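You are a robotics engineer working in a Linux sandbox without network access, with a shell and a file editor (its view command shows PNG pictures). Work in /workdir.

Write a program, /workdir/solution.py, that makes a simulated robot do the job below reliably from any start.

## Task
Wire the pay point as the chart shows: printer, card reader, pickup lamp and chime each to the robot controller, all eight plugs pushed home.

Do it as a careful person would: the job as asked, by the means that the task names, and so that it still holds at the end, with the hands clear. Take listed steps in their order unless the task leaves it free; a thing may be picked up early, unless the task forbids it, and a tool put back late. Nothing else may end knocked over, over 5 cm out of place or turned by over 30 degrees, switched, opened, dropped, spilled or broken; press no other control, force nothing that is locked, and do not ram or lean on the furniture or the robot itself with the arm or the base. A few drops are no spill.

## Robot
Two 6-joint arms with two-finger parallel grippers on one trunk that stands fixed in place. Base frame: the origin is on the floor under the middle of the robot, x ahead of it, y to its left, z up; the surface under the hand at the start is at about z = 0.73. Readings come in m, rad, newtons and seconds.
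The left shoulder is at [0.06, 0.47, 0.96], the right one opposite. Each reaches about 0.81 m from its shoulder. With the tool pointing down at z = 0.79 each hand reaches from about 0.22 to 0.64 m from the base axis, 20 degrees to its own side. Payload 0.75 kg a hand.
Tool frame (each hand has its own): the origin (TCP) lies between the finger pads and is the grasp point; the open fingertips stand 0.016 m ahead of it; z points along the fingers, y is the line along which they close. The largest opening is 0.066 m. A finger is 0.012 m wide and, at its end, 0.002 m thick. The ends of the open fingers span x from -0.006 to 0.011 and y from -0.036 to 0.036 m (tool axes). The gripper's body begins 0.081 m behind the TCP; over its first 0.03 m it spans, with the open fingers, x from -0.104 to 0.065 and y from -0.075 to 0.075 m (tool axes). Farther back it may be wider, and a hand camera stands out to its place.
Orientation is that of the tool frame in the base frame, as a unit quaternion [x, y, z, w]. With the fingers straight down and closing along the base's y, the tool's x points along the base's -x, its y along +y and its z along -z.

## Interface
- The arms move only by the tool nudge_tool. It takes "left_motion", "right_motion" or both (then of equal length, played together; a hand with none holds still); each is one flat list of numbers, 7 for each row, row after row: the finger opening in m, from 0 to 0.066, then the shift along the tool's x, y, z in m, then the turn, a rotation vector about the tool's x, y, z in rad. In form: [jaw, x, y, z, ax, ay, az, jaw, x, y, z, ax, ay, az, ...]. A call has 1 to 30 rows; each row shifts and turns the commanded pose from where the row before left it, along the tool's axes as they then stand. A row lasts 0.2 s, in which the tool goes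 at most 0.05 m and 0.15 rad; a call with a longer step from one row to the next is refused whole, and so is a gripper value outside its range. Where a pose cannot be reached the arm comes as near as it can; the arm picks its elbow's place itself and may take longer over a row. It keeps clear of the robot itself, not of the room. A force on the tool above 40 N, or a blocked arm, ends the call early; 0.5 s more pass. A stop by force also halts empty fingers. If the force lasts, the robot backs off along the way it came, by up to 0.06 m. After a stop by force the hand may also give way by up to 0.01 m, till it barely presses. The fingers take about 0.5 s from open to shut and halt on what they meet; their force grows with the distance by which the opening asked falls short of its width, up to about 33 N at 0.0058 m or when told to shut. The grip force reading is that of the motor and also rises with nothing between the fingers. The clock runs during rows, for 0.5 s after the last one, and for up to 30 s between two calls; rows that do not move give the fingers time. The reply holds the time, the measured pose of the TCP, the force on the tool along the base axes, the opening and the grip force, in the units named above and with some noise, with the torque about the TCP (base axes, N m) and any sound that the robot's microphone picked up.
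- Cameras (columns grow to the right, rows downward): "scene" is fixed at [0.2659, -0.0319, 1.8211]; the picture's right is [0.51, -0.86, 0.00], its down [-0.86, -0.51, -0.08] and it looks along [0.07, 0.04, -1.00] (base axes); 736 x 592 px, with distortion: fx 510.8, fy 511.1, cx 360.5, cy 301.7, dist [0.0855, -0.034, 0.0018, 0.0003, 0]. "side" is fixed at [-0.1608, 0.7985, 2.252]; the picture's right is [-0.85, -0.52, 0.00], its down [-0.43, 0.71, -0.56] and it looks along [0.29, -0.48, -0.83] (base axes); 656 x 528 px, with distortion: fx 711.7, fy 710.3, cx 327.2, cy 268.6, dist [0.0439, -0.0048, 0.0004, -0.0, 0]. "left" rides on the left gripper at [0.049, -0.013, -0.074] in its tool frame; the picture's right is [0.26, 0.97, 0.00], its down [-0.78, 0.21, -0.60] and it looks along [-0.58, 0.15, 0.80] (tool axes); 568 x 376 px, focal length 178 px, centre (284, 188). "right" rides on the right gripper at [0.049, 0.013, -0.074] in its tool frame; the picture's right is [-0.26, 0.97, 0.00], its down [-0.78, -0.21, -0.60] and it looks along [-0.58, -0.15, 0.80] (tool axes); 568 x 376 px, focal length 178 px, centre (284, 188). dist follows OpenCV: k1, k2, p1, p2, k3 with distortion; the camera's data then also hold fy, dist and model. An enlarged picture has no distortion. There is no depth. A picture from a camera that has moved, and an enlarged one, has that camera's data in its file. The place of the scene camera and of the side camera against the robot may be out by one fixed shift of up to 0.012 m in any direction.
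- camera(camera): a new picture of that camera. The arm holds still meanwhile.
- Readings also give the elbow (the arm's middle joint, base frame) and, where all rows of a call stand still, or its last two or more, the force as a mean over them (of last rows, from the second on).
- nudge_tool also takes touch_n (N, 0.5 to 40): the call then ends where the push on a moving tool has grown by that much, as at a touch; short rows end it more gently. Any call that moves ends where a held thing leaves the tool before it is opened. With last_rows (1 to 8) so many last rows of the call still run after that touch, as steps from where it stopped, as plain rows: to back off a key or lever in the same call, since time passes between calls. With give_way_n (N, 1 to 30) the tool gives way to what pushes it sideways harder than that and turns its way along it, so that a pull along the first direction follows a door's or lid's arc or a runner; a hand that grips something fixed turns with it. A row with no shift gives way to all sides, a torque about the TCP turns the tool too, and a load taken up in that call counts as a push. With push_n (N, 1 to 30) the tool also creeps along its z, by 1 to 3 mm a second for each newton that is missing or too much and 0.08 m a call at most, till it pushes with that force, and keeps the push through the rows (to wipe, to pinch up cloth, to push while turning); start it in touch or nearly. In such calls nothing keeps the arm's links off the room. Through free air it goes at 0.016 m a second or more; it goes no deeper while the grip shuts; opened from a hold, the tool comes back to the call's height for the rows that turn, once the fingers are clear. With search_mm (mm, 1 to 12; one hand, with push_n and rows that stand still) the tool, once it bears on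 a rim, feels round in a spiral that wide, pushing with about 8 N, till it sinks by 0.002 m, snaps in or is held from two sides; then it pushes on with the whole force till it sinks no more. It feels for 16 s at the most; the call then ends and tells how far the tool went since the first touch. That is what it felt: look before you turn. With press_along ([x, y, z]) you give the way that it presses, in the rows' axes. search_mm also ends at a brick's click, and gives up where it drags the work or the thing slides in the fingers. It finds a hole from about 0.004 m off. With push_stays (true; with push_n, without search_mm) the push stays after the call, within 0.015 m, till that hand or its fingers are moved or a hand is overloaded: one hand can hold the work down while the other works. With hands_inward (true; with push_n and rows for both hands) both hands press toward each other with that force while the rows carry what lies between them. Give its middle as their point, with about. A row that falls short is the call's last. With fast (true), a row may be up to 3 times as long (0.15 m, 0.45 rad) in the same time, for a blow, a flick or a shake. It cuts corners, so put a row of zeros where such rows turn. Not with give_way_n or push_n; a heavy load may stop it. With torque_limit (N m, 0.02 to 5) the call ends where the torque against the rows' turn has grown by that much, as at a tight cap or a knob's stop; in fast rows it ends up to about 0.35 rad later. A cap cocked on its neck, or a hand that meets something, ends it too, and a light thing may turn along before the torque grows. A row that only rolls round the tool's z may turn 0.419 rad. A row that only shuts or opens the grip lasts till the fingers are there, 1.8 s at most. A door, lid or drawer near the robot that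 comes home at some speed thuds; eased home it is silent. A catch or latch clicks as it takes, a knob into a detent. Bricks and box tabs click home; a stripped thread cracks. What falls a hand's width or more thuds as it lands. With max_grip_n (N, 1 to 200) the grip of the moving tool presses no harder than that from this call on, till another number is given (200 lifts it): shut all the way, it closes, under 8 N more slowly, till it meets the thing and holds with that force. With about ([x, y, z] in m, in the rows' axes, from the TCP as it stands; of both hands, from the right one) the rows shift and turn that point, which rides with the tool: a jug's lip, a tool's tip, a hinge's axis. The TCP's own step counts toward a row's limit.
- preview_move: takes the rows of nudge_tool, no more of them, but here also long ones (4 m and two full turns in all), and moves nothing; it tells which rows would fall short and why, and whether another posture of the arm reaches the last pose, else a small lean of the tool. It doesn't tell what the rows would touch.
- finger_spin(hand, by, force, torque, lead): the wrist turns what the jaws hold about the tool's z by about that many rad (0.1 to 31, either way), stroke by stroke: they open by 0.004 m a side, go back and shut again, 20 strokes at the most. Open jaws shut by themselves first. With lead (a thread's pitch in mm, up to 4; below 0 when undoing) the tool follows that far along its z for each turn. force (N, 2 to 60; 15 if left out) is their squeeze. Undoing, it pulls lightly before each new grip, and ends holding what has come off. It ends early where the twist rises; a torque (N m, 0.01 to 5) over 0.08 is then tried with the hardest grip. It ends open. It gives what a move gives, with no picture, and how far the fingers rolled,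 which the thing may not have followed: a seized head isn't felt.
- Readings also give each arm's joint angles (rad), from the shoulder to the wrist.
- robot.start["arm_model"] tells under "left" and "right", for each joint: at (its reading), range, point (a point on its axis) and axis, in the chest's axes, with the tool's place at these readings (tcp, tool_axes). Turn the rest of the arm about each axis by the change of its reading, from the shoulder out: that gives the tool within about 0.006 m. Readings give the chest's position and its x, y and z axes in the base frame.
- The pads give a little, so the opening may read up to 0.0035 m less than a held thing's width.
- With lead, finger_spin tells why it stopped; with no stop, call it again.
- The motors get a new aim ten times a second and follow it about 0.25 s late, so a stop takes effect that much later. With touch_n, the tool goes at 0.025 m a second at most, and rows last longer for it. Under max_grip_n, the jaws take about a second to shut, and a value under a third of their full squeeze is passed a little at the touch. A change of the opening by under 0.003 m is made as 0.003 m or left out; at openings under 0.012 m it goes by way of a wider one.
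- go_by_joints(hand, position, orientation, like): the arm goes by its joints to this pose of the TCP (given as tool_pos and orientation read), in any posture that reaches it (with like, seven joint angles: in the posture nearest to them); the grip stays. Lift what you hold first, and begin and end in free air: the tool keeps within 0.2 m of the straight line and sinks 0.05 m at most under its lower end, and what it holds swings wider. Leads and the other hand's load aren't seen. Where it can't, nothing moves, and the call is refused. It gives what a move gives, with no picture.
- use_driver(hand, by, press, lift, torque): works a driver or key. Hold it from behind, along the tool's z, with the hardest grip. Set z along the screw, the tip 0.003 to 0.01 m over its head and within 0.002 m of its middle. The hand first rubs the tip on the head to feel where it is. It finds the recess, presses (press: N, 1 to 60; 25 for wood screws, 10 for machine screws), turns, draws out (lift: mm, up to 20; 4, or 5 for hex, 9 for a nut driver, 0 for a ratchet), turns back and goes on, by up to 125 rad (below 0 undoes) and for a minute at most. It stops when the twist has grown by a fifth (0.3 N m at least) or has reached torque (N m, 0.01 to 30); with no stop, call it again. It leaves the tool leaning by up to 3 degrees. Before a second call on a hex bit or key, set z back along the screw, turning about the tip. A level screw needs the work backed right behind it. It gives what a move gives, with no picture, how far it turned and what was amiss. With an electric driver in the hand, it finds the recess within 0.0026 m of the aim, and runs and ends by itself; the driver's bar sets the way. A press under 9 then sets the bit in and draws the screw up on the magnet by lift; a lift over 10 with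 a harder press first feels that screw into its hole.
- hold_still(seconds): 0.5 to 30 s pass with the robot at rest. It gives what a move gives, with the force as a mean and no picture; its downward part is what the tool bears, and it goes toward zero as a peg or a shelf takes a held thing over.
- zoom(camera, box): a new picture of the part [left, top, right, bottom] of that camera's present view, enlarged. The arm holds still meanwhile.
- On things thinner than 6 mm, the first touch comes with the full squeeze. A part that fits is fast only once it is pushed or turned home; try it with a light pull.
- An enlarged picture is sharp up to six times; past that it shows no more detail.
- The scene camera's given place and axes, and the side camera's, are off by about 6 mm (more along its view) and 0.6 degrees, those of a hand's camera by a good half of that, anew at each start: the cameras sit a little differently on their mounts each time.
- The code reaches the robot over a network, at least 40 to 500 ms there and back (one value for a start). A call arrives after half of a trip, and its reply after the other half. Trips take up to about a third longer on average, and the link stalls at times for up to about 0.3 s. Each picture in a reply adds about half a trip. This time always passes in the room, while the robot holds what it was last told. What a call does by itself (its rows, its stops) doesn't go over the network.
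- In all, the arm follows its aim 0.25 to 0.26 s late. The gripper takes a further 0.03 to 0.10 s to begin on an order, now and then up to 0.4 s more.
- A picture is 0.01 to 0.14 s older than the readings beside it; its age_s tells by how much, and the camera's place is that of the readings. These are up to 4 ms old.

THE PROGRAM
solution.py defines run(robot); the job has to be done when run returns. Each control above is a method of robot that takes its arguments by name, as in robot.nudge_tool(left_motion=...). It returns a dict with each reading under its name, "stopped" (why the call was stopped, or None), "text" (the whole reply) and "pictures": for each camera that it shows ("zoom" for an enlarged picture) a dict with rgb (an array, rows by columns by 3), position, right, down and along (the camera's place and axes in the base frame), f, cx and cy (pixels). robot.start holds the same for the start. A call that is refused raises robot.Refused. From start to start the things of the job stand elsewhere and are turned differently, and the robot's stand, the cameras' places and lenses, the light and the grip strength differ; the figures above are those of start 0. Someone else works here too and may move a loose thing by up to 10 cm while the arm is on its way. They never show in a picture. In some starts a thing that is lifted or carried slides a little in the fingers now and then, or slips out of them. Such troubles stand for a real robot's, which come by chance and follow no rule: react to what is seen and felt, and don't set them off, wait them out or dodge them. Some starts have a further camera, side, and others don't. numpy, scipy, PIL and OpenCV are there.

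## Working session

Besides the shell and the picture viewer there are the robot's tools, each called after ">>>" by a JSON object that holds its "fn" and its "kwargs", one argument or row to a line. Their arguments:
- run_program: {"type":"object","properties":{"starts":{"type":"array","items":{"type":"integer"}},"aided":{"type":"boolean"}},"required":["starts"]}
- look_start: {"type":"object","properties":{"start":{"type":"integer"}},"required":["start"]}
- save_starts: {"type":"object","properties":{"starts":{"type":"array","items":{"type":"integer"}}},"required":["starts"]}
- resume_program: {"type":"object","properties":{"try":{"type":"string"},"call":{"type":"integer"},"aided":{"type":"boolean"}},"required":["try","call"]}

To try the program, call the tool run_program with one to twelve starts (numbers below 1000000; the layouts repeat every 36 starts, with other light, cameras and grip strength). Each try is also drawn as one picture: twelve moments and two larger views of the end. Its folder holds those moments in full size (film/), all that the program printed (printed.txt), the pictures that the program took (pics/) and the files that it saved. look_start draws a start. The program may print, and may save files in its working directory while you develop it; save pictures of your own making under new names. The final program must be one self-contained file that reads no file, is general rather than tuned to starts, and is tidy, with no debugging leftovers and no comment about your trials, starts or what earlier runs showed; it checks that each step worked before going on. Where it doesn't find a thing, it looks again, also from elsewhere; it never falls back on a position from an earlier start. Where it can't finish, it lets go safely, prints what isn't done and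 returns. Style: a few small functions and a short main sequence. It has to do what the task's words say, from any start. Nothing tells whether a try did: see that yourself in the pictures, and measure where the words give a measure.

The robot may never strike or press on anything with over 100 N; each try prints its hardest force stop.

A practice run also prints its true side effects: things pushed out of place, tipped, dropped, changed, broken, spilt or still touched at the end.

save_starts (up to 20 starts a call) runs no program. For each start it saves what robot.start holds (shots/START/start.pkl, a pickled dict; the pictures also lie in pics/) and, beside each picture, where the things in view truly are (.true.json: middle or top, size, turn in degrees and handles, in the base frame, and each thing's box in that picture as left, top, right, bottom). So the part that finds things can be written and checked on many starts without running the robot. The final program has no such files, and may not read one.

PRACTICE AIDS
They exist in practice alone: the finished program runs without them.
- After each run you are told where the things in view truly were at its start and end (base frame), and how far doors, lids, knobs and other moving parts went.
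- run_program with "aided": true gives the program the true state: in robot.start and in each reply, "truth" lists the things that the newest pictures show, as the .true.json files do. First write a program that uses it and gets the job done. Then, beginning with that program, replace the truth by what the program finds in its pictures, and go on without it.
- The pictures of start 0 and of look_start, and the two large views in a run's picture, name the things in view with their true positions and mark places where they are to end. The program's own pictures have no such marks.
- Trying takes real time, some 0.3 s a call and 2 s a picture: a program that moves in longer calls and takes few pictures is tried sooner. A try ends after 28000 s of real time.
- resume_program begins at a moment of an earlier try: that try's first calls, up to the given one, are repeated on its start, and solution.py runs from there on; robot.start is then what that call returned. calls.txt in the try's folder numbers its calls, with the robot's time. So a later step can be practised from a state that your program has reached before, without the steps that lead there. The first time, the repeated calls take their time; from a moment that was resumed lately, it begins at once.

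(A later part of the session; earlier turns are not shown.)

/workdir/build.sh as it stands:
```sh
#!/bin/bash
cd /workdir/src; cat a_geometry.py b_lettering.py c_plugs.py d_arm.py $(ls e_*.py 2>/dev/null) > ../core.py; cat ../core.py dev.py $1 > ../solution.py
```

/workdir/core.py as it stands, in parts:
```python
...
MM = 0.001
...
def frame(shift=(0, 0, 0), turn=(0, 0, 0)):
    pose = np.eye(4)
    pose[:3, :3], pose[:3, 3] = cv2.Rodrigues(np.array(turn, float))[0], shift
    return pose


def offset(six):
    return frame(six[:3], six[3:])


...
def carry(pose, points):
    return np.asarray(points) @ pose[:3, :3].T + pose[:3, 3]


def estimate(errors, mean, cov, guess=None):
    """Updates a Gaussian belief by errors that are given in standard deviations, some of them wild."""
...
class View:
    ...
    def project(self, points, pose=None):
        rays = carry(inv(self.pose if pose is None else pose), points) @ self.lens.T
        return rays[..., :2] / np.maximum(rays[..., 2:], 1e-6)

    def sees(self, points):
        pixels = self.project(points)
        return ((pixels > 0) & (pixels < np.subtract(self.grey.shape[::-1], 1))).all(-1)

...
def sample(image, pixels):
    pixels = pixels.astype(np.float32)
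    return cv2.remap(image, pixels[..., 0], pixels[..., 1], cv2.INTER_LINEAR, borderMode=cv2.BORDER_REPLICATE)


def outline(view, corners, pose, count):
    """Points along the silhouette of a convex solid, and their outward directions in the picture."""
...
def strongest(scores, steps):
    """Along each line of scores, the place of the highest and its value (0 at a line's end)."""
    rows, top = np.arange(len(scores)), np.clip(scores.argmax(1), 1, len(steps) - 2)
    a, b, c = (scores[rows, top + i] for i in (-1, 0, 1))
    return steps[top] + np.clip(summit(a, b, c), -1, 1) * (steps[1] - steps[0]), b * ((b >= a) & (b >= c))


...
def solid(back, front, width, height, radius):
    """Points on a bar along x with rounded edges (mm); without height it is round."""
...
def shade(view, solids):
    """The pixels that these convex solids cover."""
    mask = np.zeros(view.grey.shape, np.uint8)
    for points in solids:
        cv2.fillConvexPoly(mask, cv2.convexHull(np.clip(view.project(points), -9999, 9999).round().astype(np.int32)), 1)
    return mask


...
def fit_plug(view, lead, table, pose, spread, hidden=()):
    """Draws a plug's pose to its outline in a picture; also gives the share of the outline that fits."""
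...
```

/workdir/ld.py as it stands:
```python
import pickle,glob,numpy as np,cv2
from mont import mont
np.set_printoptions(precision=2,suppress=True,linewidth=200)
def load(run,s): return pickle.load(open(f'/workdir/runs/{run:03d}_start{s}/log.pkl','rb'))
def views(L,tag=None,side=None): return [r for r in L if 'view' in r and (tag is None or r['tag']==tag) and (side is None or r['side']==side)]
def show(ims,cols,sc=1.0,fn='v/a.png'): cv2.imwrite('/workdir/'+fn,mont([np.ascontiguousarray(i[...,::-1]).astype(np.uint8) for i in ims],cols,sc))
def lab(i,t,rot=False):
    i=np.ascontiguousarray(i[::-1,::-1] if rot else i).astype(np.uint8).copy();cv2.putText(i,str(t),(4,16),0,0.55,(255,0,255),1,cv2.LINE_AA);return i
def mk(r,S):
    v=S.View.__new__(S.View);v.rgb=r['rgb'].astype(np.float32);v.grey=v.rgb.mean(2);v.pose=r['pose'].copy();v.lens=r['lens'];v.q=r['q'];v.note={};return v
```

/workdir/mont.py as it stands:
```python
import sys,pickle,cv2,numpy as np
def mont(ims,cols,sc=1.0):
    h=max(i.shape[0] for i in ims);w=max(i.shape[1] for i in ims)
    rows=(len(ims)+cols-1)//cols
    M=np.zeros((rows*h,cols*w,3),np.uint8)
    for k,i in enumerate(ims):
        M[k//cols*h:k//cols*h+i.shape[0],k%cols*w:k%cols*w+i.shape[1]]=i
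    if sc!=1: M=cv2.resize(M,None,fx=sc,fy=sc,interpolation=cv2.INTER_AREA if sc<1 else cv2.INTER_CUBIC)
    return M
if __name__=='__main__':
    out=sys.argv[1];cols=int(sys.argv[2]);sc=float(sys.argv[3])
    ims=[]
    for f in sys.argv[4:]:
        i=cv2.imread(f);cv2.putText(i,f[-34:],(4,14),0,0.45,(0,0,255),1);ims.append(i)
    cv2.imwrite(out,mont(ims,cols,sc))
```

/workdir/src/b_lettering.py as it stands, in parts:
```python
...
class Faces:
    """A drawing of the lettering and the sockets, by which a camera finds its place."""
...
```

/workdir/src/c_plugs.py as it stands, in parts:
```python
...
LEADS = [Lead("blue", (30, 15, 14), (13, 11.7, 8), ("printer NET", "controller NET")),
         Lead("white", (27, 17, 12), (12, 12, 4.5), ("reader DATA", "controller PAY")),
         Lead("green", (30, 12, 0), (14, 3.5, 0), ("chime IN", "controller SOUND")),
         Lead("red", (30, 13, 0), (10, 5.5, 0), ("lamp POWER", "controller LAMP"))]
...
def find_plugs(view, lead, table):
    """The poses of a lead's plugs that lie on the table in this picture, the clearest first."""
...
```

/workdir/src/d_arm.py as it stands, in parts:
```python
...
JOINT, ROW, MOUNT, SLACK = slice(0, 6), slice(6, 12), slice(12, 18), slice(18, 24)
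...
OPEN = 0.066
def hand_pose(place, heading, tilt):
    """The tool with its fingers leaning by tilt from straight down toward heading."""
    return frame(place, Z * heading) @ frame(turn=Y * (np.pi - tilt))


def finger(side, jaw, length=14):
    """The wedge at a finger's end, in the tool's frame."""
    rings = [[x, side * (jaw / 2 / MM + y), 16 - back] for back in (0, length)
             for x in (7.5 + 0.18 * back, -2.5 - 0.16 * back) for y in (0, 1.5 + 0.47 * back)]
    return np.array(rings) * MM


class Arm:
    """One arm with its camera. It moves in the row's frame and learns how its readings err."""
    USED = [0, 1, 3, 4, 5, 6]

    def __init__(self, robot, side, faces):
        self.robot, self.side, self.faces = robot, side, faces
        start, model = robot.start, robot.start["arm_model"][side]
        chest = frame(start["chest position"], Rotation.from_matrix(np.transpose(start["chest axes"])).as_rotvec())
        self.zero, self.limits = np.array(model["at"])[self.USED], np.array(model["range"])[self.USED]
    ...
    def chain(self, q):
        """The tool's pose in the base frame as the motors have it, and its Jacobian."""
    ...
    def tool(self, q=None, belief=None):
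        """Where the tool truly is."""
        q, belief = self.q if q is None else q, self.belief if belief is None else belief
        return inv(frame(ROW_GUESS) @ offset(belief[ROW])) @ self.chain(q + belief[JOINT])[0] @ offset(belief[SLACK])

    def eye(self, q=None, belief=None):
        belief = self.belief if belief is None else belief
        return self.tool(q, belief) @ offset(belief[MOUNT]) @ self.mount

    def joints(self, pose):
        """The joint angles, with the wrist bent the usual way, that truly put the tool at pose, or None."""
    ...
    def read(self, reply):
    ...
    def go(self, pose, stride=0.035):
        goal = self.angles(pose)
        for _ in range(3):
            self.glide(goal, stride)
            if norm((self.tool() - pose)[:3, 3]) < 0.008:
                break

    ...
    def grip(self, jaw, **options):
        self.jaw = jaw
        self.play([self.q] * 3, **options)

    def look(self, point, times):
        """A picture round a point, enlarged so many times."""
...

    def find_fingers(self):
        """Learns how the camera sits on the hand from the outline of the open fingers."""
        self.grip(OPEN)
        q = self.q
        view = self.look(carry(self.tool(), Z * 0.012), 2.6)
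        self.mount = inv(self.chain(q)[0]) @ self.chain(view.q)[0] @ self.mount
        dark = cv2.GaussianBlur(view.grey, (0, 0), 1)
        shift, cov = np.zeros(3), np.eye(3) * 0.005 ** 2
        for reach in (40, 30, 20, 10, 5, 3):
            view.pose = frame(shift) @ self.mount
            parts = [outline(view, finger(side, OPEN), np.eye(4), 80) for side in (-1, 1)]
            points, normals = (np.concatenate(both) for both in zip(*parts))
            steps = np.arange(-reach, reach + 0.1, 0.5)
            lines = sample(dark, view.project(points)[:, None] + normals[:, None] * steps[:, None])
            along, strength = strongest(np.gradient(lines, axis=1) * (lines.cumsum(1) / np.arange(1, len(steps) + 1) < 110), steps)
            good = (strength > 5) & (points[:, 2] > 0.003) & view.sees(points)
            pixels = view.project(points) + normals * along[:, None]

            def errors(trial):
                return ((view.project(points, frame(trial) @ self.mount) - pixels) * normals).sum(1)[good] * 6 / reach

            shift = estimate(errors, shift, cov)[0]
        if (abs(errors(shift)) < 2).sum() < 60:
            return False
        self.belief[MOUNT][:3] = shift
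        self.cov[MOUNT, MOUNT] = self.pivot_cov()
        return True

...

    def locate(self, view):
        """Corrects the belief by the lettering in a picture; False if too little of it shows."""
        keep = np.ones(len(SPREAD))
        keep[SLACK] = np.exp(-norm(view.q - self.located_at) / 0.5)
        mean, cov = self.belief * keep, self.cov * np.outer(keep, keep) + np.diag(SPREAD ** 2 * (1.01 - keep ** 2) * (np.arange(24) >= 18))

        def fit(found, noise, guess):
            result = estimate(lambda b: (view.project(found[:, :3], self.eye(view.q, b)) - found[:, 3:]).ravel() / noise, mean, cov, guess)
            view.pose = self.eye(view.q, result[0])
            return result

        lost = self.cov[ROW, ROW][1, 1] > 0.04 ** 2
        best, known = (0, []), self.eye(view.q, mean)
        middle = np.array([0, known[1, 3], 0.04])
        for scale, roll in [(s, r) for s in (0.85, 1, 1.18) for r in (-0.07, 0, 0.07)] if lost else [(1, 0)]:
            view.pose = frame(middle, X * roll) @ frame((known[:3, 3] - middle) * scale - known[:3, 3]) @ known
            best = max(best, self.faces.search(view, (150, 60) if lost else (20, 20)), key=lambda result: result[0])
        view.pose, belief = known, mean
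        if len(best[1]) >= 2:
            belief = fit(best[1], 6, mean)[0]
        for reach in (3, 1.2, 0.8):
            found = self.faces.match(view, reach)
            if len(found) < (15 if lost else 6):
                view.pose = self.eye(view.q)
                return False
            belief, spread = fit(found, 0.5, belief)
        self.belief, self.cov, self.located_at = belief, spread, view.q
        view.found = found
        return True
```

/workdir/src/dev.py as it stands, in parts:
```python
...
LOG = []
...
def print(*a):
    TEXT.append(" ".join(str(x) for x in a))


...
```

View /workdir/v/b.png

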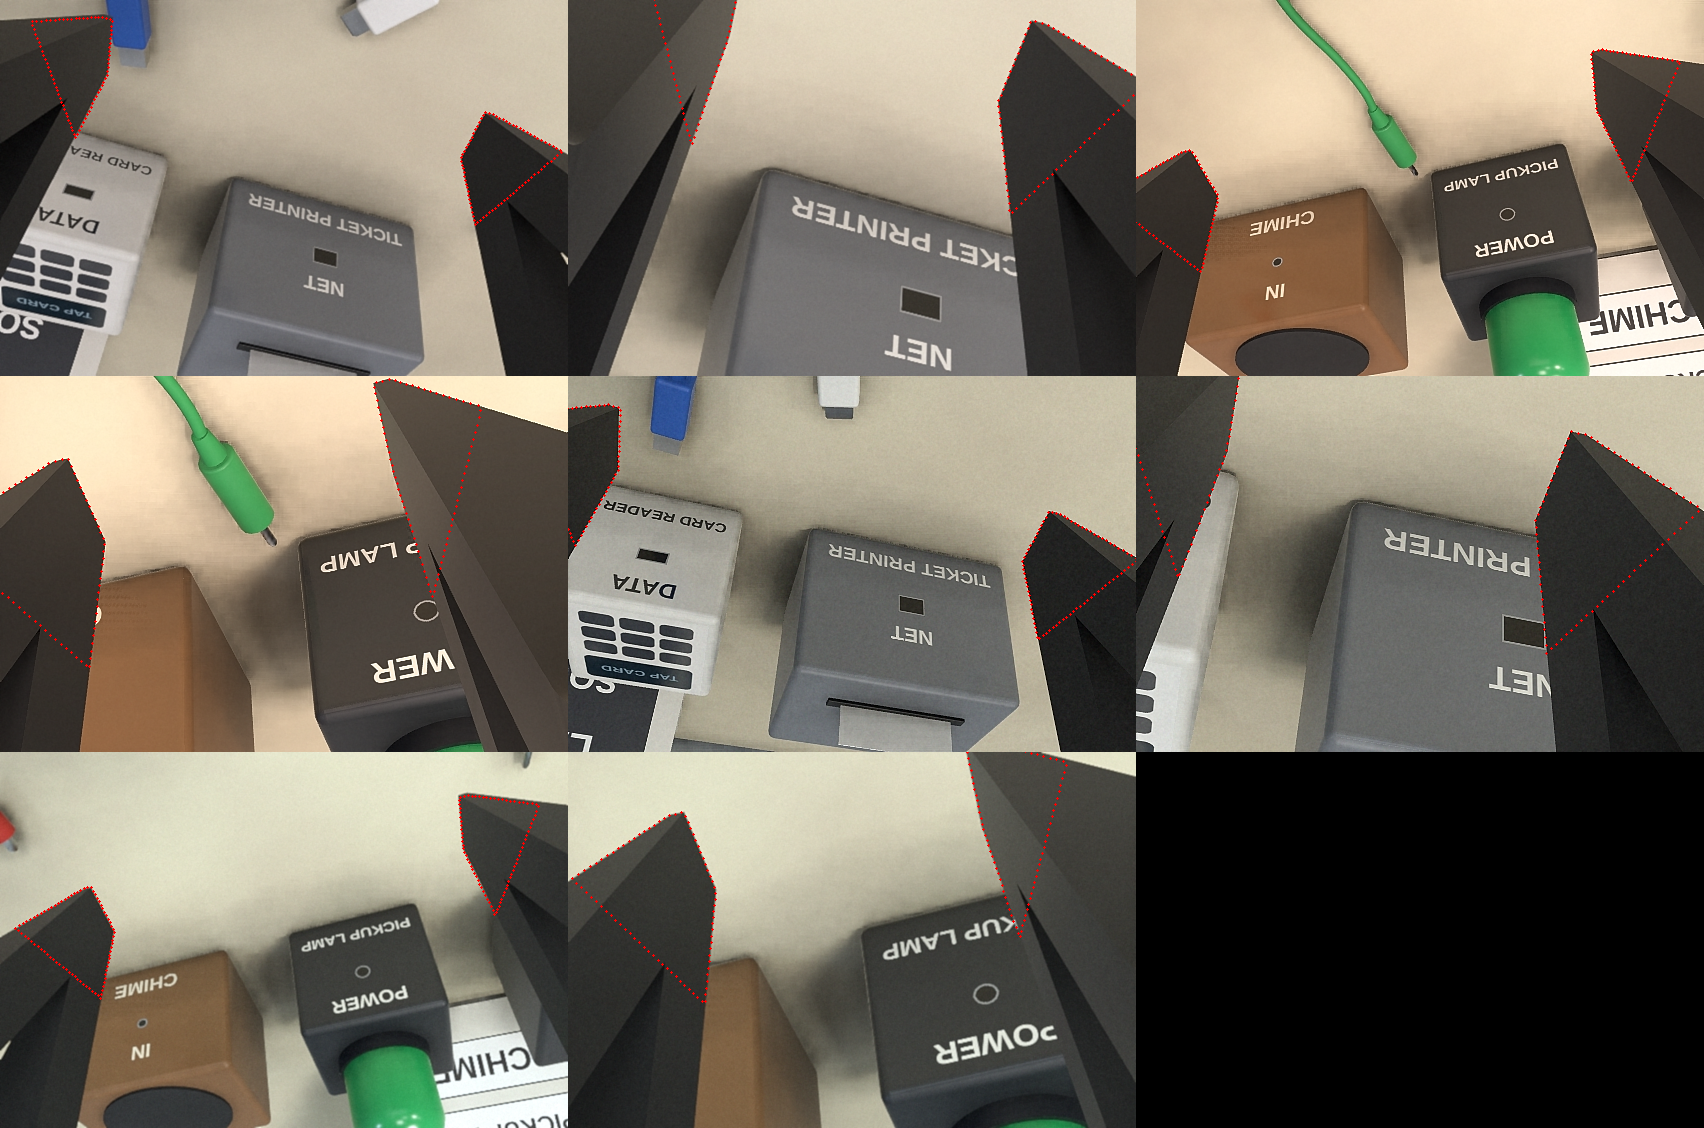

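```bash
cd /workdir && python - <<'E'
import re
s=open('src/d_arm.py').read()
a=s.index('def finger(');b=s.index('class Arm')
s=s[:a]+'''def finger(side, jaw, length=14):
    """The wedge at a finger's end, in the tool's frame."""
    corners = np.array([corner for d in (0, length) for corner in (
        [7.5 + 0.18 * d, 0.09 * d, 16 - d], [7.5 + 0.19 * d, 1.6 + 0.47 * d, 16 - d], [-2.55 - 0.34 * d, 0.09 * d, 16 - d])])
    return (corners * MM + Y * jaw / 2) * [1, side, 1]


'''+s[b:]
a=s.index('    def find_fingers');b=s.index('    def locate')
s=s[:a]+'''    def find_fingers(self):
        """Learns how the camera sits on the hand from the outline of the open fingers."""
        self.grip(OPEN)
        view = self.look(carry(self.tool(), Z * 0.012), 2.3)
        self.mount = inv(self.chain(self.q)[0]) @ self.chain(view.q)[0] @ self.mount
        self.table = np.median(view.rgb[:len(view.rgb) // 3].reshape(-1, 3), 0)
        shift = fit_fingers(view, self.mount)
        if shift is not None:
            self.belief[MOUNT][:3] = shift
            self.cov[MOUNT, MOUNT] = np.diag(np.r_[[0.0002] * 3, [0.006] * 3] ** 2)
        return shift is not None

'''+s[b:]
a=s.index('class Arm')
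s=s[:a]+'''def fit_fingers(view, mount):
    """The shift of the camera on the hand that puts the open fingers where they show, or None."""
    def edges(shift):
        view.pose = frame(shift) @ mount
        points, normals = map(np.concatenate, zip(*(outline(view, finger(side, OPEN), np.eye(4), 80) for side in (-1, 1))))
        return points[points[:, 2] > 0.003], normals[points[:, 2] > 0.003]

    light = np.minimum(cv2.GaussianBlur(view.grey, (0, 0), 1), np.median(view.grey[:100]))
    soft, (points, normals) = cv2.GaussianBlur(light, (0, 0), 3), edges(np.zeros(3))
    shifts = np.mgrid[-16:17, -16:17, -16:17].reshape(3, -1).T[::2] * MM
    pixels = view.project(points - shifts[:, None])
    shift = shifts[(sample(soft, pixels + 4 * normals) - sample(soft, pixels - 4 * normals)).sum(1).argmax()]
    for reach in (10, 6, 3):
        points, normals = edges(shift)
        pixels, steps = view.project(points), np.arange(-reach, reach + 0.1, 0.5)
        along, strength = strongest(np.gradient(sample(light, pixels[:, None] + normals[:, None] * steps[:, None]), axis=1), steps)
        good, pixels = (strength > 4) & view.sees(points), pixels + normals * along[:, None]

        def errors(trial):
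            return ((view.project(points, frame(trial) @ mount) - pixels) * normals).sum(1)[good] * 6 / reach

        shift = estimate(errors, shift, np.eye(3) * 0.005 ** 2)[0]
    view.dbg = (abs(errors(shift)) < 2).mean(), good.sum(), len(points)
    return shift if (abs(errors(shift)) < 2).sum() > 0.6 * len(points) else None


'''+s[a:]
open('src/d_arm.py','w').write(s)
E
./build.sh exp3.py; cat > t4.py <<'E'
from ld import *
import core as S,time
from core import *
for run,ss in ((7,(0,5)),):
  for s in ss:
    for h in('left','right'):
        r=views(load(run,s),'',h)[0];v=mk(r,S);t=time.time()
        sh=fit_fingers(v,r['mount']);print(s,h,None if sh is None else sh*1000,v.dbg,time.time()-t)
for s in [0,1,2,3,5,6,7,8,9,10,11,12]:
    for h in('left','right'):
        V=views(load(6,s),None,h);r=V[0];v=mk(r,S);t=time.time()
        sh=fit_fingers(v,r['mount']);print(s,h,r['tag'],None if sh is None else sh*1000,v.dbg,r['belief'][12:15]*1000)
E
python t4.py
```

```text
0 left [-1.89 -2.08 -4.67] (np.float64(0.8297872340425532), np.int64(94), 96) 0.20761466026306152
0 right [0.56 3.37 5.78] (np.float64(1.0), np.int64(98), 98) 0.11461734771728516
5 left [ 3.38 -3.34 -2.  ] (np.float64(1.0), np.int64(99), 99) 0.09897756576538086
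5 right [-0.15  1.57  3.13] (np.float64(1.0), np.int64(97), 98) 0.1064145565032959
0 left  [-1.91 -2.07 -4.87] (np.float64(0.7894736842105263), np.int64(95), 96) [0. 0. 0.]
0 right  [0.57 3.38 5.76] (np.float64(0.9764705882352941), np.int64(85), 98) [0. 0. 0.]
1 left  [-1.08  2.4   2.56] (np.float64(0.8809523809523809), np.int64(84), 99) [0. 0. 0.]
1 right  [ 3.76 -2.53 -4.67] (np.float64(1.0), np.int64(83), 98) [0. 0. 0.]
2 left  [-1.79  2.69  0.42] (np.float64(1.0), np.int64(92), 97) [0. 0. 0.]
2 right  [-3.13 -1.96 -0.17] (np.float64(0.9759036144578314), np.int64(83), 97) [0. 0. 0.]
3 left  [  5.02  -4.25 -12.14] (np.float64(0.9891304347826086), np.int64(92), 97) [0. 0. 0.]
3 right  [ 0.63  1.9  -1.83] (np.float64(0.9629629629629629), np.int64(81), 97) [0. 0. 0.]
5 left  [ 3.37 -3.33 -2.06] (np.float64(0.9894736842105263), np.int64(95), 99) [0. 0. 0.]
5 right  [-0.1   1.59  3.17] (np.float64(1.0), np.int64(81), 98) [0. 0. 0.]
6 left  [-2.5   2.33  0.69] (np.float64(0.9113924050632911), np.int64(79), 97) [0. 0. 0.]
6 right  [-5.6  -5.32  0.64] (np.float64(0.9876543209876543), np.int64(81), 97) [0. 0. 0.]
7 left  [ 0.71 -0.51 -2.61] (np.float64(0.8387096774193549), np.int64(93), 98) [0. 0. 0.]
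7 right  [ 2.03  1.83 -1.93] (np.float64(0.9012345679012346), np.int64(81), 97) [0. 0. 0.]
8 left  [ 1.75  1.39 -2.33] (np.float64(1.0), np.int64(88), 98) [0. 0. 0.]
8 right  [ 1.29  0.67 -1.67] (np.float64(1.0), np.int64(84), 97) [0. 0. 0.]
9 left  None (np.float64(0.7678571428571429), np.int64(56), 96) [0. 0. 0.]
9 right  [ 3.25  0.05 -5.61] (np.float64(0.9767441860465116), np.int64(86), 97) [0. 0. 0.]
10 left  [-2.05 -1.22  0.67] (np.float64(0.9875), np.int64(80), 98) [0. 0. 0.]
10 right  [-5.48  0.44 -1.43] (np.float64(0.9896907216494846), np.int64(97), 97) [0. 0. 0.]
11 left  None (np.float64(0.873015873015873), np.int64(63), 96) [0. 0. 0.]
11 right  [ 1.28 -0.05 -1.97] (np.float64(0.9672131147540983), np.int64(61), 97) [0. 0. 0.]
12 left  [ 1.61  0.63 -0.56] (np.float64(1.0), np.int64(91), 98) [0. 0. 0.]
12 right  None (np.float64(0.8285714285714286), np.int64(35), 98) [0. 0. 0.]
```

```bash
cd /workdir && cat > src/exp4.py <<'E'


def main(robot):
    faces = Faces()
    arms = [Arm(robot, s, faces) for s in ("left", "right")]
    for a, sg in zip(arms, (1, -1)):
        a.go(hand_pose([-0.22, 0.25 * sg, 0.16], 0, 0))
        print(a.side, "fingers", a.find_fingers(), a.belief[MOUNT] * 1000, a.q)
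        for p, t in (([-0.17, 0.25, 0.17], 35), ([-0.14, 0.1, 0.12], 40)):
            a.go(hand_pose(np.array(p) * [1, sg, 1], 0, np.radians(t)))
            a.locate(a.look([0, p[1] * sg, 0.035], 2, "row"))
        a.go(hand_pose([-0.26, 0.35 * sg, 0.29], 0, np.radians(20)))
    for a, sg, leads in zip(arms, (1, -1), (LEADS[:2], LEADS[2:])):
        a.go(hand_pose([-0.26, 0.25 * sg, 0.29], 0, np.radians(20)))
        view = a.look([-0.13, 0.25 * sg, 0], 1.7, "survey")
        for lead in leads:
            found = [p for p in find_plugs(view, lead, a.table) if p[0] > 0.6 and p[2][0, 3] < 0.0]
            print(lead.colour, [(round(p[0], 2), p[2][:3, 3] * 1000) for p in found])
            if not found: continue
            plug = min(found, key=lambda p: p[2][0, 3])[2]
            heading = np.arctan2(plug[1, 0], plug[0, 0])
            mid = carry(plug, [-0.012, 0, 0])
            a.go(hand_pose(mid + [-0.03, 0, 0.1], heading, 0.3))
            for dh, tilt, dist in ((0, 20, 0.03), (0, -15, 0.04), (-sg * 90, -15, 0.04), (-sg * 90, 30, 0.04), (sg * 80, 30, 0.04), (-sg * 135, 5, 0.05)):
                pose = hand_pose(mid, heading + np.radians(dh), np.radians(tilt))
                pose[:3, 3] = mid - pose[:3, :3] @ (np.array([-0.49, 0, 0.87]) * dist * 1.5 + [0, 0, 0.005])
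                body = carry(pose, [[x, y, -0.081] for x in (-0.104, 0.065) for y in (-0.075, 0.075)] + [[0, 0.04, 0.016], [0, -0.04, 0.016]])
                q = a.joints(pose)
                if q is None or q[4] < 0.25 or ((body[:, 0] > -0.01) & (body[:, 2] < 0.14)).any() or body[:, 0].max() > 0.09:
                    print("skip", dh, tilt); continue
                try:
                    a.go(frame(Z * 0.05) @ pose); a.go(pose)
                    a.locate(a.look([0, mid[1], 0.03], 2, "row")) if dh == 0 and tilt > 0 else None
                    a.look(mid, 5, "measure %s %d %d" % (lead.colour, dh, tilt)); LOG[-1]["plug"] = plug
                    a.go(frame(Z * 0.05) @ pose)
                except Trouble as e:
                    print("FAIL", e)
            a.go(hand_pose(mid + [-0.03, 0, 0.15], heading, 0.3))
        a.go(hand_pose([-0.26, 0.35 * sg, 0.29], 0, np.radians(20)))
E
./build.sh exp4.py
```

```text
(no output)
```

>>> {"fn": "run_program", "kwargs": {
  "starts": [0,5]
}}

```text
start 0: the program ran to its end; ended at 276 s after 114 calls; force stops 0; side effects: none; picture: runs/008_start0/film.png
truly, at the start (base frame, m): blue lead middle [0.364, 0.039, 0.733]; blue plug middle [0.494, -0.013, 0.737], turned -76.0 degrees; blue plug middle [0.454, 0.146, 0.737], turned -76.0 degrees; white lead middle [0.367, 0.383, 0.733]; white plug middle [0.406, 0.251, 0.736], turned -127.0 degrees; white plug middle [0.505, 0.381, 0.736], turned -127.0 degrees; red lead middle [0.303, -0.393, 0.733]; red plug middle [0.378, -0.276, 0.736], turned -69.0 degrees; red plug middle [0.437, -0.428, 0.736], turned -69.0 degrees; green lead middle [0.384, -0.224, 0.733]; green plug middle [0.485, -0.126, 0.736], turned -82.0 degrees;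 green plug middle [0.509, -0.288, 0.736], turned -82.0 degrees
truly, at the end (base frame, m): blue lead middle [0.364, 0.039, 0.733]; blue plug middle [0.494, -0.013, 0.737], turned -76.0 degrees; blue plug middle [0.454, 0.146, 0.737], turned -76.0 degrees; white lead middle [0.367, 0.383, 0.733]; white plug middle [0.406, 0.251, 0.736], turned -127.0 degrees; white plug middle [0.505, 0.381, 0.736], turned -127.0 degrees; red lead middle [0.303, -0.393, 0.733]; red plug middle [0.378, -0.276, 0.736], turned -69.0 degrees; red plug middle [0.437, -0.428, 0.736], turned -69.0 degrees; green lead middle [0.384, -0.224, 0.733]; green plug middle [0.485, -0.126, 0.736], turned -82.0 degrees; green plug middle [0.509, -0.288, 0.736], turned -82.0 degrees

start 5: the program ran to its end; ended at 265 s after 126 calls; force stops 0; side effects: none; picture: runs/008_start5/film.png
truly, at the start (base frame, m): blue lead middle [0.314, 0.046, 0.733]; blue plug middle [0.423, -0.042, 0.737], turned -93.0 degrees; blue plug middle [0.432, 0.122, 0.737], turned -93.0 degrees; white lead middle [0.277, 0.172, 0.734]; white plug middle [0.379, 0.079, 0.736], turned -96.0 degrees; white plug middle [0.396, 0.242, 0.736], turned -96.0 degrees; red lead middle [0.263, -0.196, 0.734]; red plug middle [0.402, -0.186, 0.736], turned -122.0 degrees; red plug middle [0.315, -0.324, 0.736], turned -122.0 degrees; green lead middle [0.374, -0.188, 0.733]; green plug middle [0.487, -0.105, 0.736], turned -89.0 degrees; green plug middle [0.49, -0.269, 0.736], turned -89.0 degrees; wiring chart middle [0.754, -0.123, 0.863], turned -86.0 degrees
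truly, at the end (base frame, m): blue lead middle [0.314, 0.046, 0.733]; blue plug middle [0.423, -0.042, 0.737], turned -93.0 degrees; blue plug middle [0.432, 0.122, 0.737], turned -93.0 degrees; white lead middle [0.277, 0.172, 0.734]; white plug middle [0.379, 0.079, 0.736], turned -96.0 degrees; white plug middle [0.396, 0.242, 0.736], turned -96.0 degrees; red lead middle [0.263, -0.196, 0.734]; red plug middle [0.402, -0.186, 0.736], turned -122.0 degrees; red plug middle [0.315, -0.324, 0.736], turned -122.0 degrees; green lead middle [0.374, -0.188, 0.733]; green plug middle [0.487, -0.105, 0.736], turned -89.0 degrees; green plug middle [0.49, -0.269, 0.736], turned -89.0 degrees
```

```bash
cd /workdir && cat runs/008_start0/log.txt; cat > t5.py <<'E'
from ld import *
import sys
L=load(8,int(sys.argv[1]))
show([lab(r['rgb'],r['tag'],1) for r in views(L) if r['tag'].startswith('measure')],4,0.8)
E
python t5.py 5
```

```text
left fingers True [-1.78 -1.8  -4.77  0.    0.    0.  ] [0.77 0.19 1.9  0.01 1.04 0.76]
   locate left 6 (28, 0.11) [  8.03 -18.55  -7.06] [ 0.63 -1.74  4.11] 0.6s
   locate left 9 (44, 0.1) [-0.55  1.45  1.39] [-0.02  0.14  0.09] 0.2s
right fingers True [0.6  3.67 5.9  0.   0.   0.  ] [0.58 0.05 2.1  0.   0.98 0.58]
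   locate right 15 (33, 0.11) [ 4.23 -7.99 -2.18] [ 0.43 -0.28  0.05] 0.5s
   locate right 17 (48, 0.13) [ 0.88  0.6  -2.21] [-0.2  -0.17  0.21] 0.2s
blue [(np.float64(0.9), array([-33.59,  40.65,   6.67])), (np.float64(0.9), array([-73.24, 200.13,   6.7 ]))]
   locate left 26 (29, 0.14) [-0.61 -0.03 -0.58] [-0.05 -0.04 -0.08] 0.1s
skip 0 -15
skip -90 -15
skip 80 30
white [(np.float64(1.0), array([-123.46,  291.85,    5.75])), (np.float64(0.99), array([-24.26, 423.43,   5.99]))]
skip 0 20
skip 0 -15
skip -90 30
green [(np.float64(0.95), array([ -15.87, -238.58,    6.14])), (np.float64(0.93), array([-39.58, -75.02,   6.14]))]
   locate right 74 (18, 0.24) [ 0.24 -1.04 -0.34] [ 0.09 -0.06  0.05] 0.1s
skip 0 -15
skip 90 -15
skip 90 30
skip -80 30
skip 135 5
red [(np.float64(0.94), array([ -87.17, -376.09,    6.55])), (np.float64(0.93), array([-146.94, -222.02,    6.59]))]
skip 0 20
```

View /workdir/v/a.png

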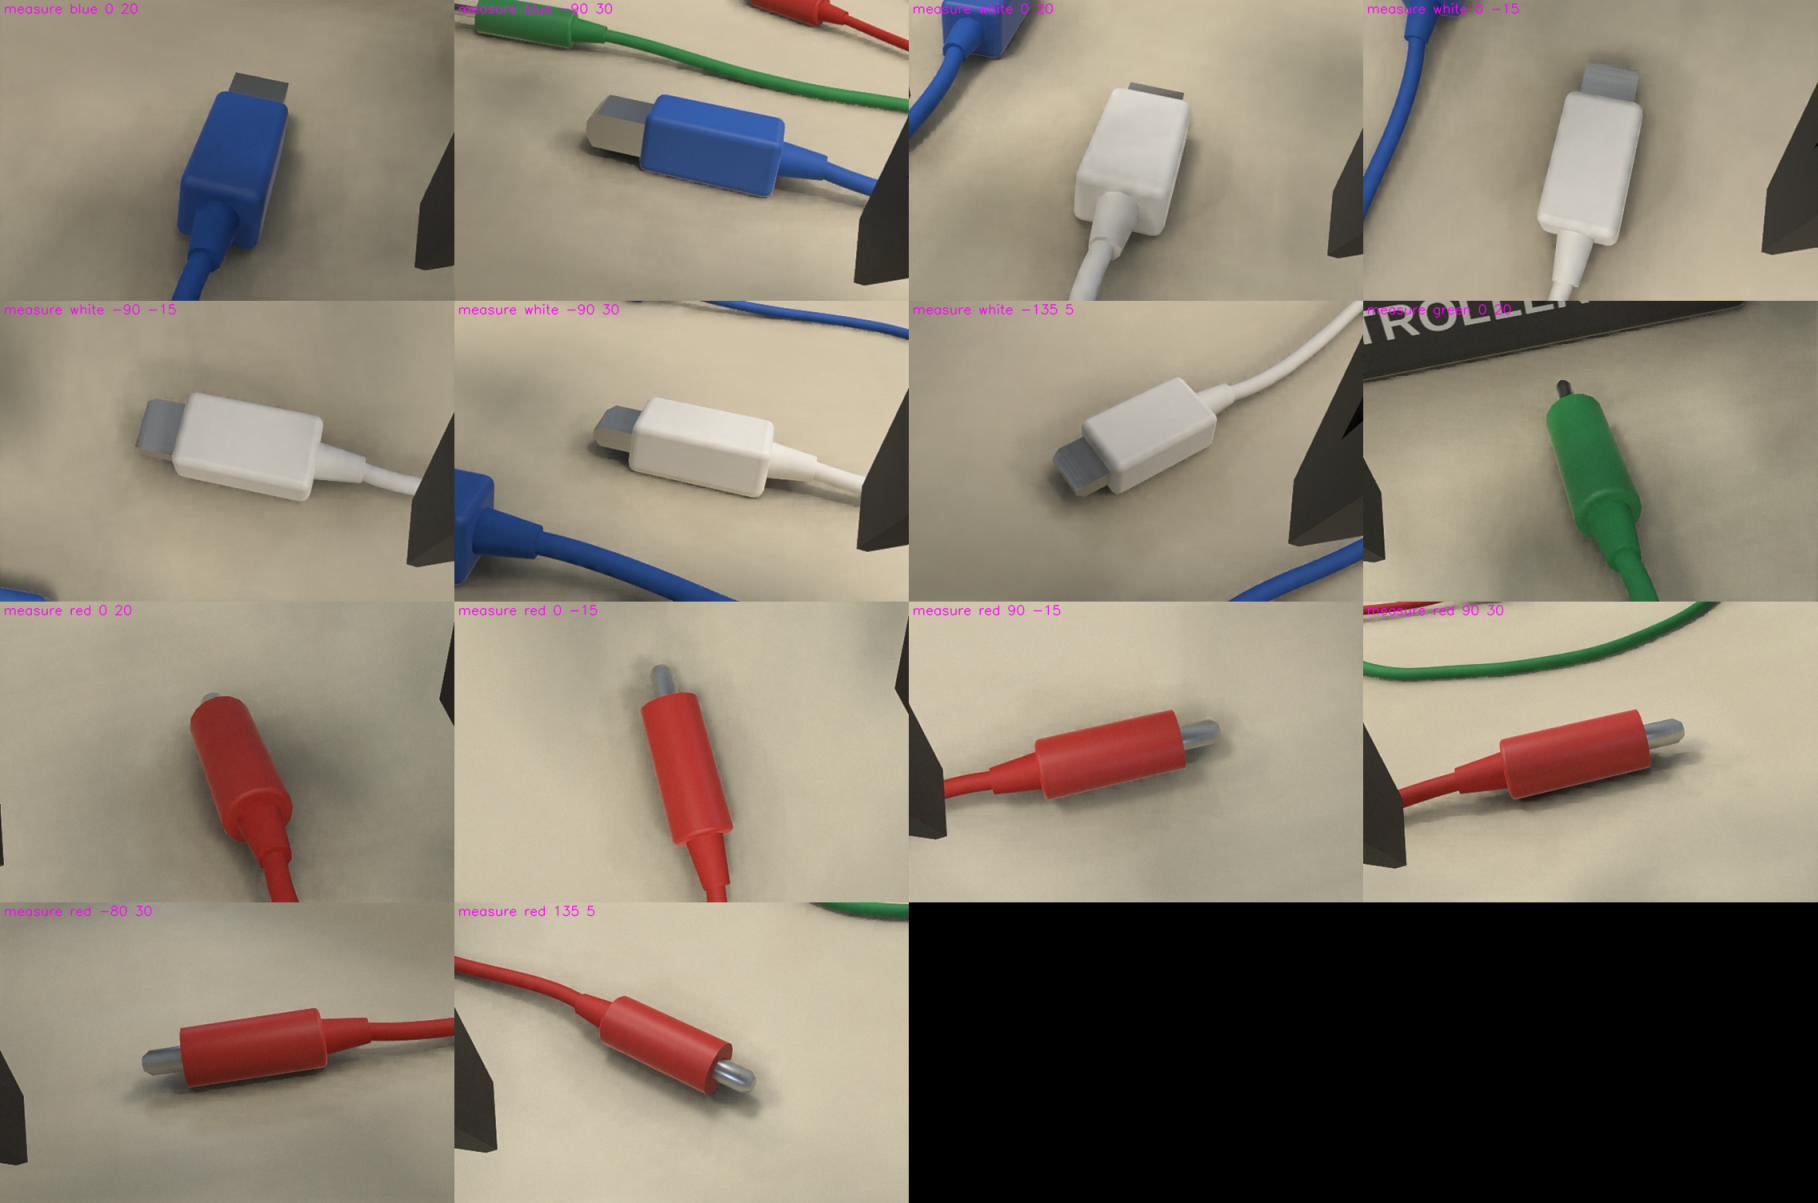

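```bash
cd /workdir && cat > dims.py <<'E'
from ld import *
import core as S
from core import *
def body(lead,p):
    L,w,h,r=p
    if lead.colour in('blue','white'): return solid(-L,0,w,h,r)
    b=solid(-L,0,w,0,r);f=solid(-L,0,w,0,0.05);return np.r_[b[:128],f[128:]]
def tip(lead,t):
    T,w,h,c,ch=t
    if lead.colour in('blue','white'):
        return np.array([[x,a*w/2,b*z] for x,z in((-1,h/2),(T-c,h/2),(T,h/2-ch)) for a in(-1,1) for b in(-1,1)])*MM
    an=np.arange(16)*np.pi/8
    return np.array([[x,z*np.cos(a),z*np.sin(a)] for x,z in((-1,w/2),(T-c,w/2),(T,w/2-ch)) for a in an])*MM
def bary(v,C,P,n):
    px=v.project(carry(P,C));hull=cv2.convexHull(px.astype(np.float32),returnPoints=False)[:,0];hull=np.r_[hull,hull[0]]
    sd=np.diff(px[hull],axis=0);run=np.r_[0,np.cumsum(norm(sd,axis=1))];at=(np.arange(n)+.5)/n*run[-1];k=np.searchsorted(run,at)-1
    t=(at-run[k])/(run[k+1]-run[k]);N=np.c_[sd[k,1],-sd[k,0]]/norm(sd[k],axis=1)[:,None]
    return hull[k],hull[k+1],t[:,None],N
init=dict(blue=([29,15,14,1.5],[12,11.7,8,2.5,2]),white=([27,17,12,1.5],[10,12,4.5,2,1]),green=([28,12,0,1.2],[14,3.5,0,1.5,.8]),red=([29,13,0,1.2],[9,5.5,0,1.5,1]))
ims=[]
for lead in LEADS:
    Vs=[]
    for s in(0,5):
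        L=load(8,s)
        for r in views(L):
            if r['tag'].startswith('measure '+lead.colour):
                v=mk(r,S);tb=np.median(views(L,'',r['side'])[0]['rgb'][:120].reshape(-1,3),0);P=r['plug']
                for k in range(3):P,q=fit_plug(v,lead,tb,P,np.array([.004,.004,.001,.01,.01,.2]))
                Vs.append((v,P,r['tag']))
    x0=np.r_[init[lead.colour][0],init[lead.colour][1],np.zeros(6*len(Vs))].astype(float);x=x0.copy()
    sd=np.r_[2,.01,.01 if x0[2]==0 else .3,.5,2,1,1,1,1,np.tile([.004,.004,.004,.02,.02,.1],len(Vs))]
    for reach in(14,10,7,5,3,3):
        obs=[]
        for k,(v,P0,tag) in enumerate(Vs):
            P=P0@offset(x[9+6*k:15+6*k]);sm=cv2.GaussianBlur(v.rgb,(0,0),.8)
            B,T=body(lead,x[:4]),tip(lead,x[4:9]);boot=np.r_[solid(-x[0],-x[0]+1,8.5,0,.1),solid(-x[0]-12,-x[0],5.5,0,.1)]
            for which,C,hid in((0,B,[boot]),(1,T,[B])):
                a,b,t,N=bary(v,C,P,100 if which==0 else 50);pts=C[a]*(1-t)+C[b]*t;px=v.project(carry(P,pts))
                st=np.linspace(-reach,reach,33);ln=px[:,None]+N[:,None]*st[:,None]
                e=norm(sample(sm,ln+N[:,None])-sample(sm,ln-N[:,None]),axis=-1)*np.exp(-(st/reach)**2/2)
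                al,sg=strongest(e,st);cov=cv2.dilate(shade(v,[carry(P,h) for h in hid]),np.ones((5,5))).astype(np.float32)
                g=(sample(cov,px[None])[0]==0)&(sg>8)
                obs.append((k,which,a[g],b[g],t[g],N[g],(px+N*al[:,None])[g]))
        def f(x):
            C=body(lead,x[:4]),tip(lead,x[4:9])
            return np.concatenate([((Vs[k][0].project(carry(Vs[k][1]@offset(x[9+6*k:15+6*k]),C[w][a]*(1-t)+C[w][b]*t))-px)*N).sum(1) for k,w,a,b,t,N,px in obs])*5/reach
        x,_=estimate(f,x0,np.diag(sd**2),x)
    print(lead.colour,len(Vs),x[:9],np.median(abs(f(x)))*3/5,'z',[(round((P@offset(x[9+6*k:15+6*k]))[2,3]*1000,1)) for k,(v,P,t) in enumerate(Vs)])
    print(np.degrees(x[9:].reshape(-1,6)[:,3:5]).T)
    for k,(v,P0,tag) in enumerate(Vs):
        if k not in (0,1,2,len(Vs)-1):continue
        P=P0@offset(x[9+6*k:15+6*k]);i=v.rgb.astype(np.uint8)
        for C in(body(lead,x[:4]),tip(lead,x[4:9])): cv2.polylines(i,[cv2.convexHull((v.project(carry(P,C))*16).round().astype(np.int32))],True,(255,0,255),1,cv2.LINE_AA,4)
        c=v.project(carry(P,[-.01,0,0])).astype(int);ims.append(lab(cv2.getRectSubPix(i,(400,300),tuple(map(float,c))),tag,1))
show(ims,4)
E
python dims.py
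```

```text
blue 5 [29.5  15.   14.37  1.87 12.74 11.81  8.15  1.94  2.28] 0.28267868032591725 z [np.float64(6.7), np.float64(9.0), np.float64(5.9), np.float64(6.1), np.float64(8.8)]
[[-2.62 -0.39 -2.28  0.04 -1.44]
 [-0.15 -0.43  1.13 -1.02 -0.64]]
white 8 [29.79 17.   11.98  2.04  8.88 11.85  4.7   2.24  1.55] 0.1593976384562024 z [np.float64(7.6), np.float64(7.5), np.float64(7.7), np.float64(7.2), np.float64(7.5), np.float64(8.3), np.float64(7.8), np.float64(7.1)]
[[-1.02  1.37 -0.44 -0.62 -0.67  0.09 -0.26  0.96]
 [-1.   -0.07  0.    2.31  0.66 -0.34 -1.78 -1.15]]
green 2 [29.24 12.    0.    0.75 12.4   3.02 -0.    1.37  0.85] 0.2028957432267274 z [np.float64(5.5), np.float64(5.2)]
[[0.13 0.01]
 [1.02 1.05]]
red 11 [30.11 13.    0.    0.91  9.11  5.44  0.    1.62  1.14] 0.1769929434895227 z [np.float64(3.9), np.float64(6.5), np.float64(5.9), np.float64(6.4), np.float64(5.2), np.float64(6.2), np.float64(3.2), np.float64(4.3), np.float64(7.7), np.float64(7.0), np.float64(6.3)]
[[-0.3   0.09 -0.13  0.38 -0.36 -0.02 -0.07 -3.12 -0.45  0.37  0.03]
 [-0.09  0.22  0.27  0.17 -1.15  3.12 -0.03 -0.39  0.    0.35 -2.  ]]
```

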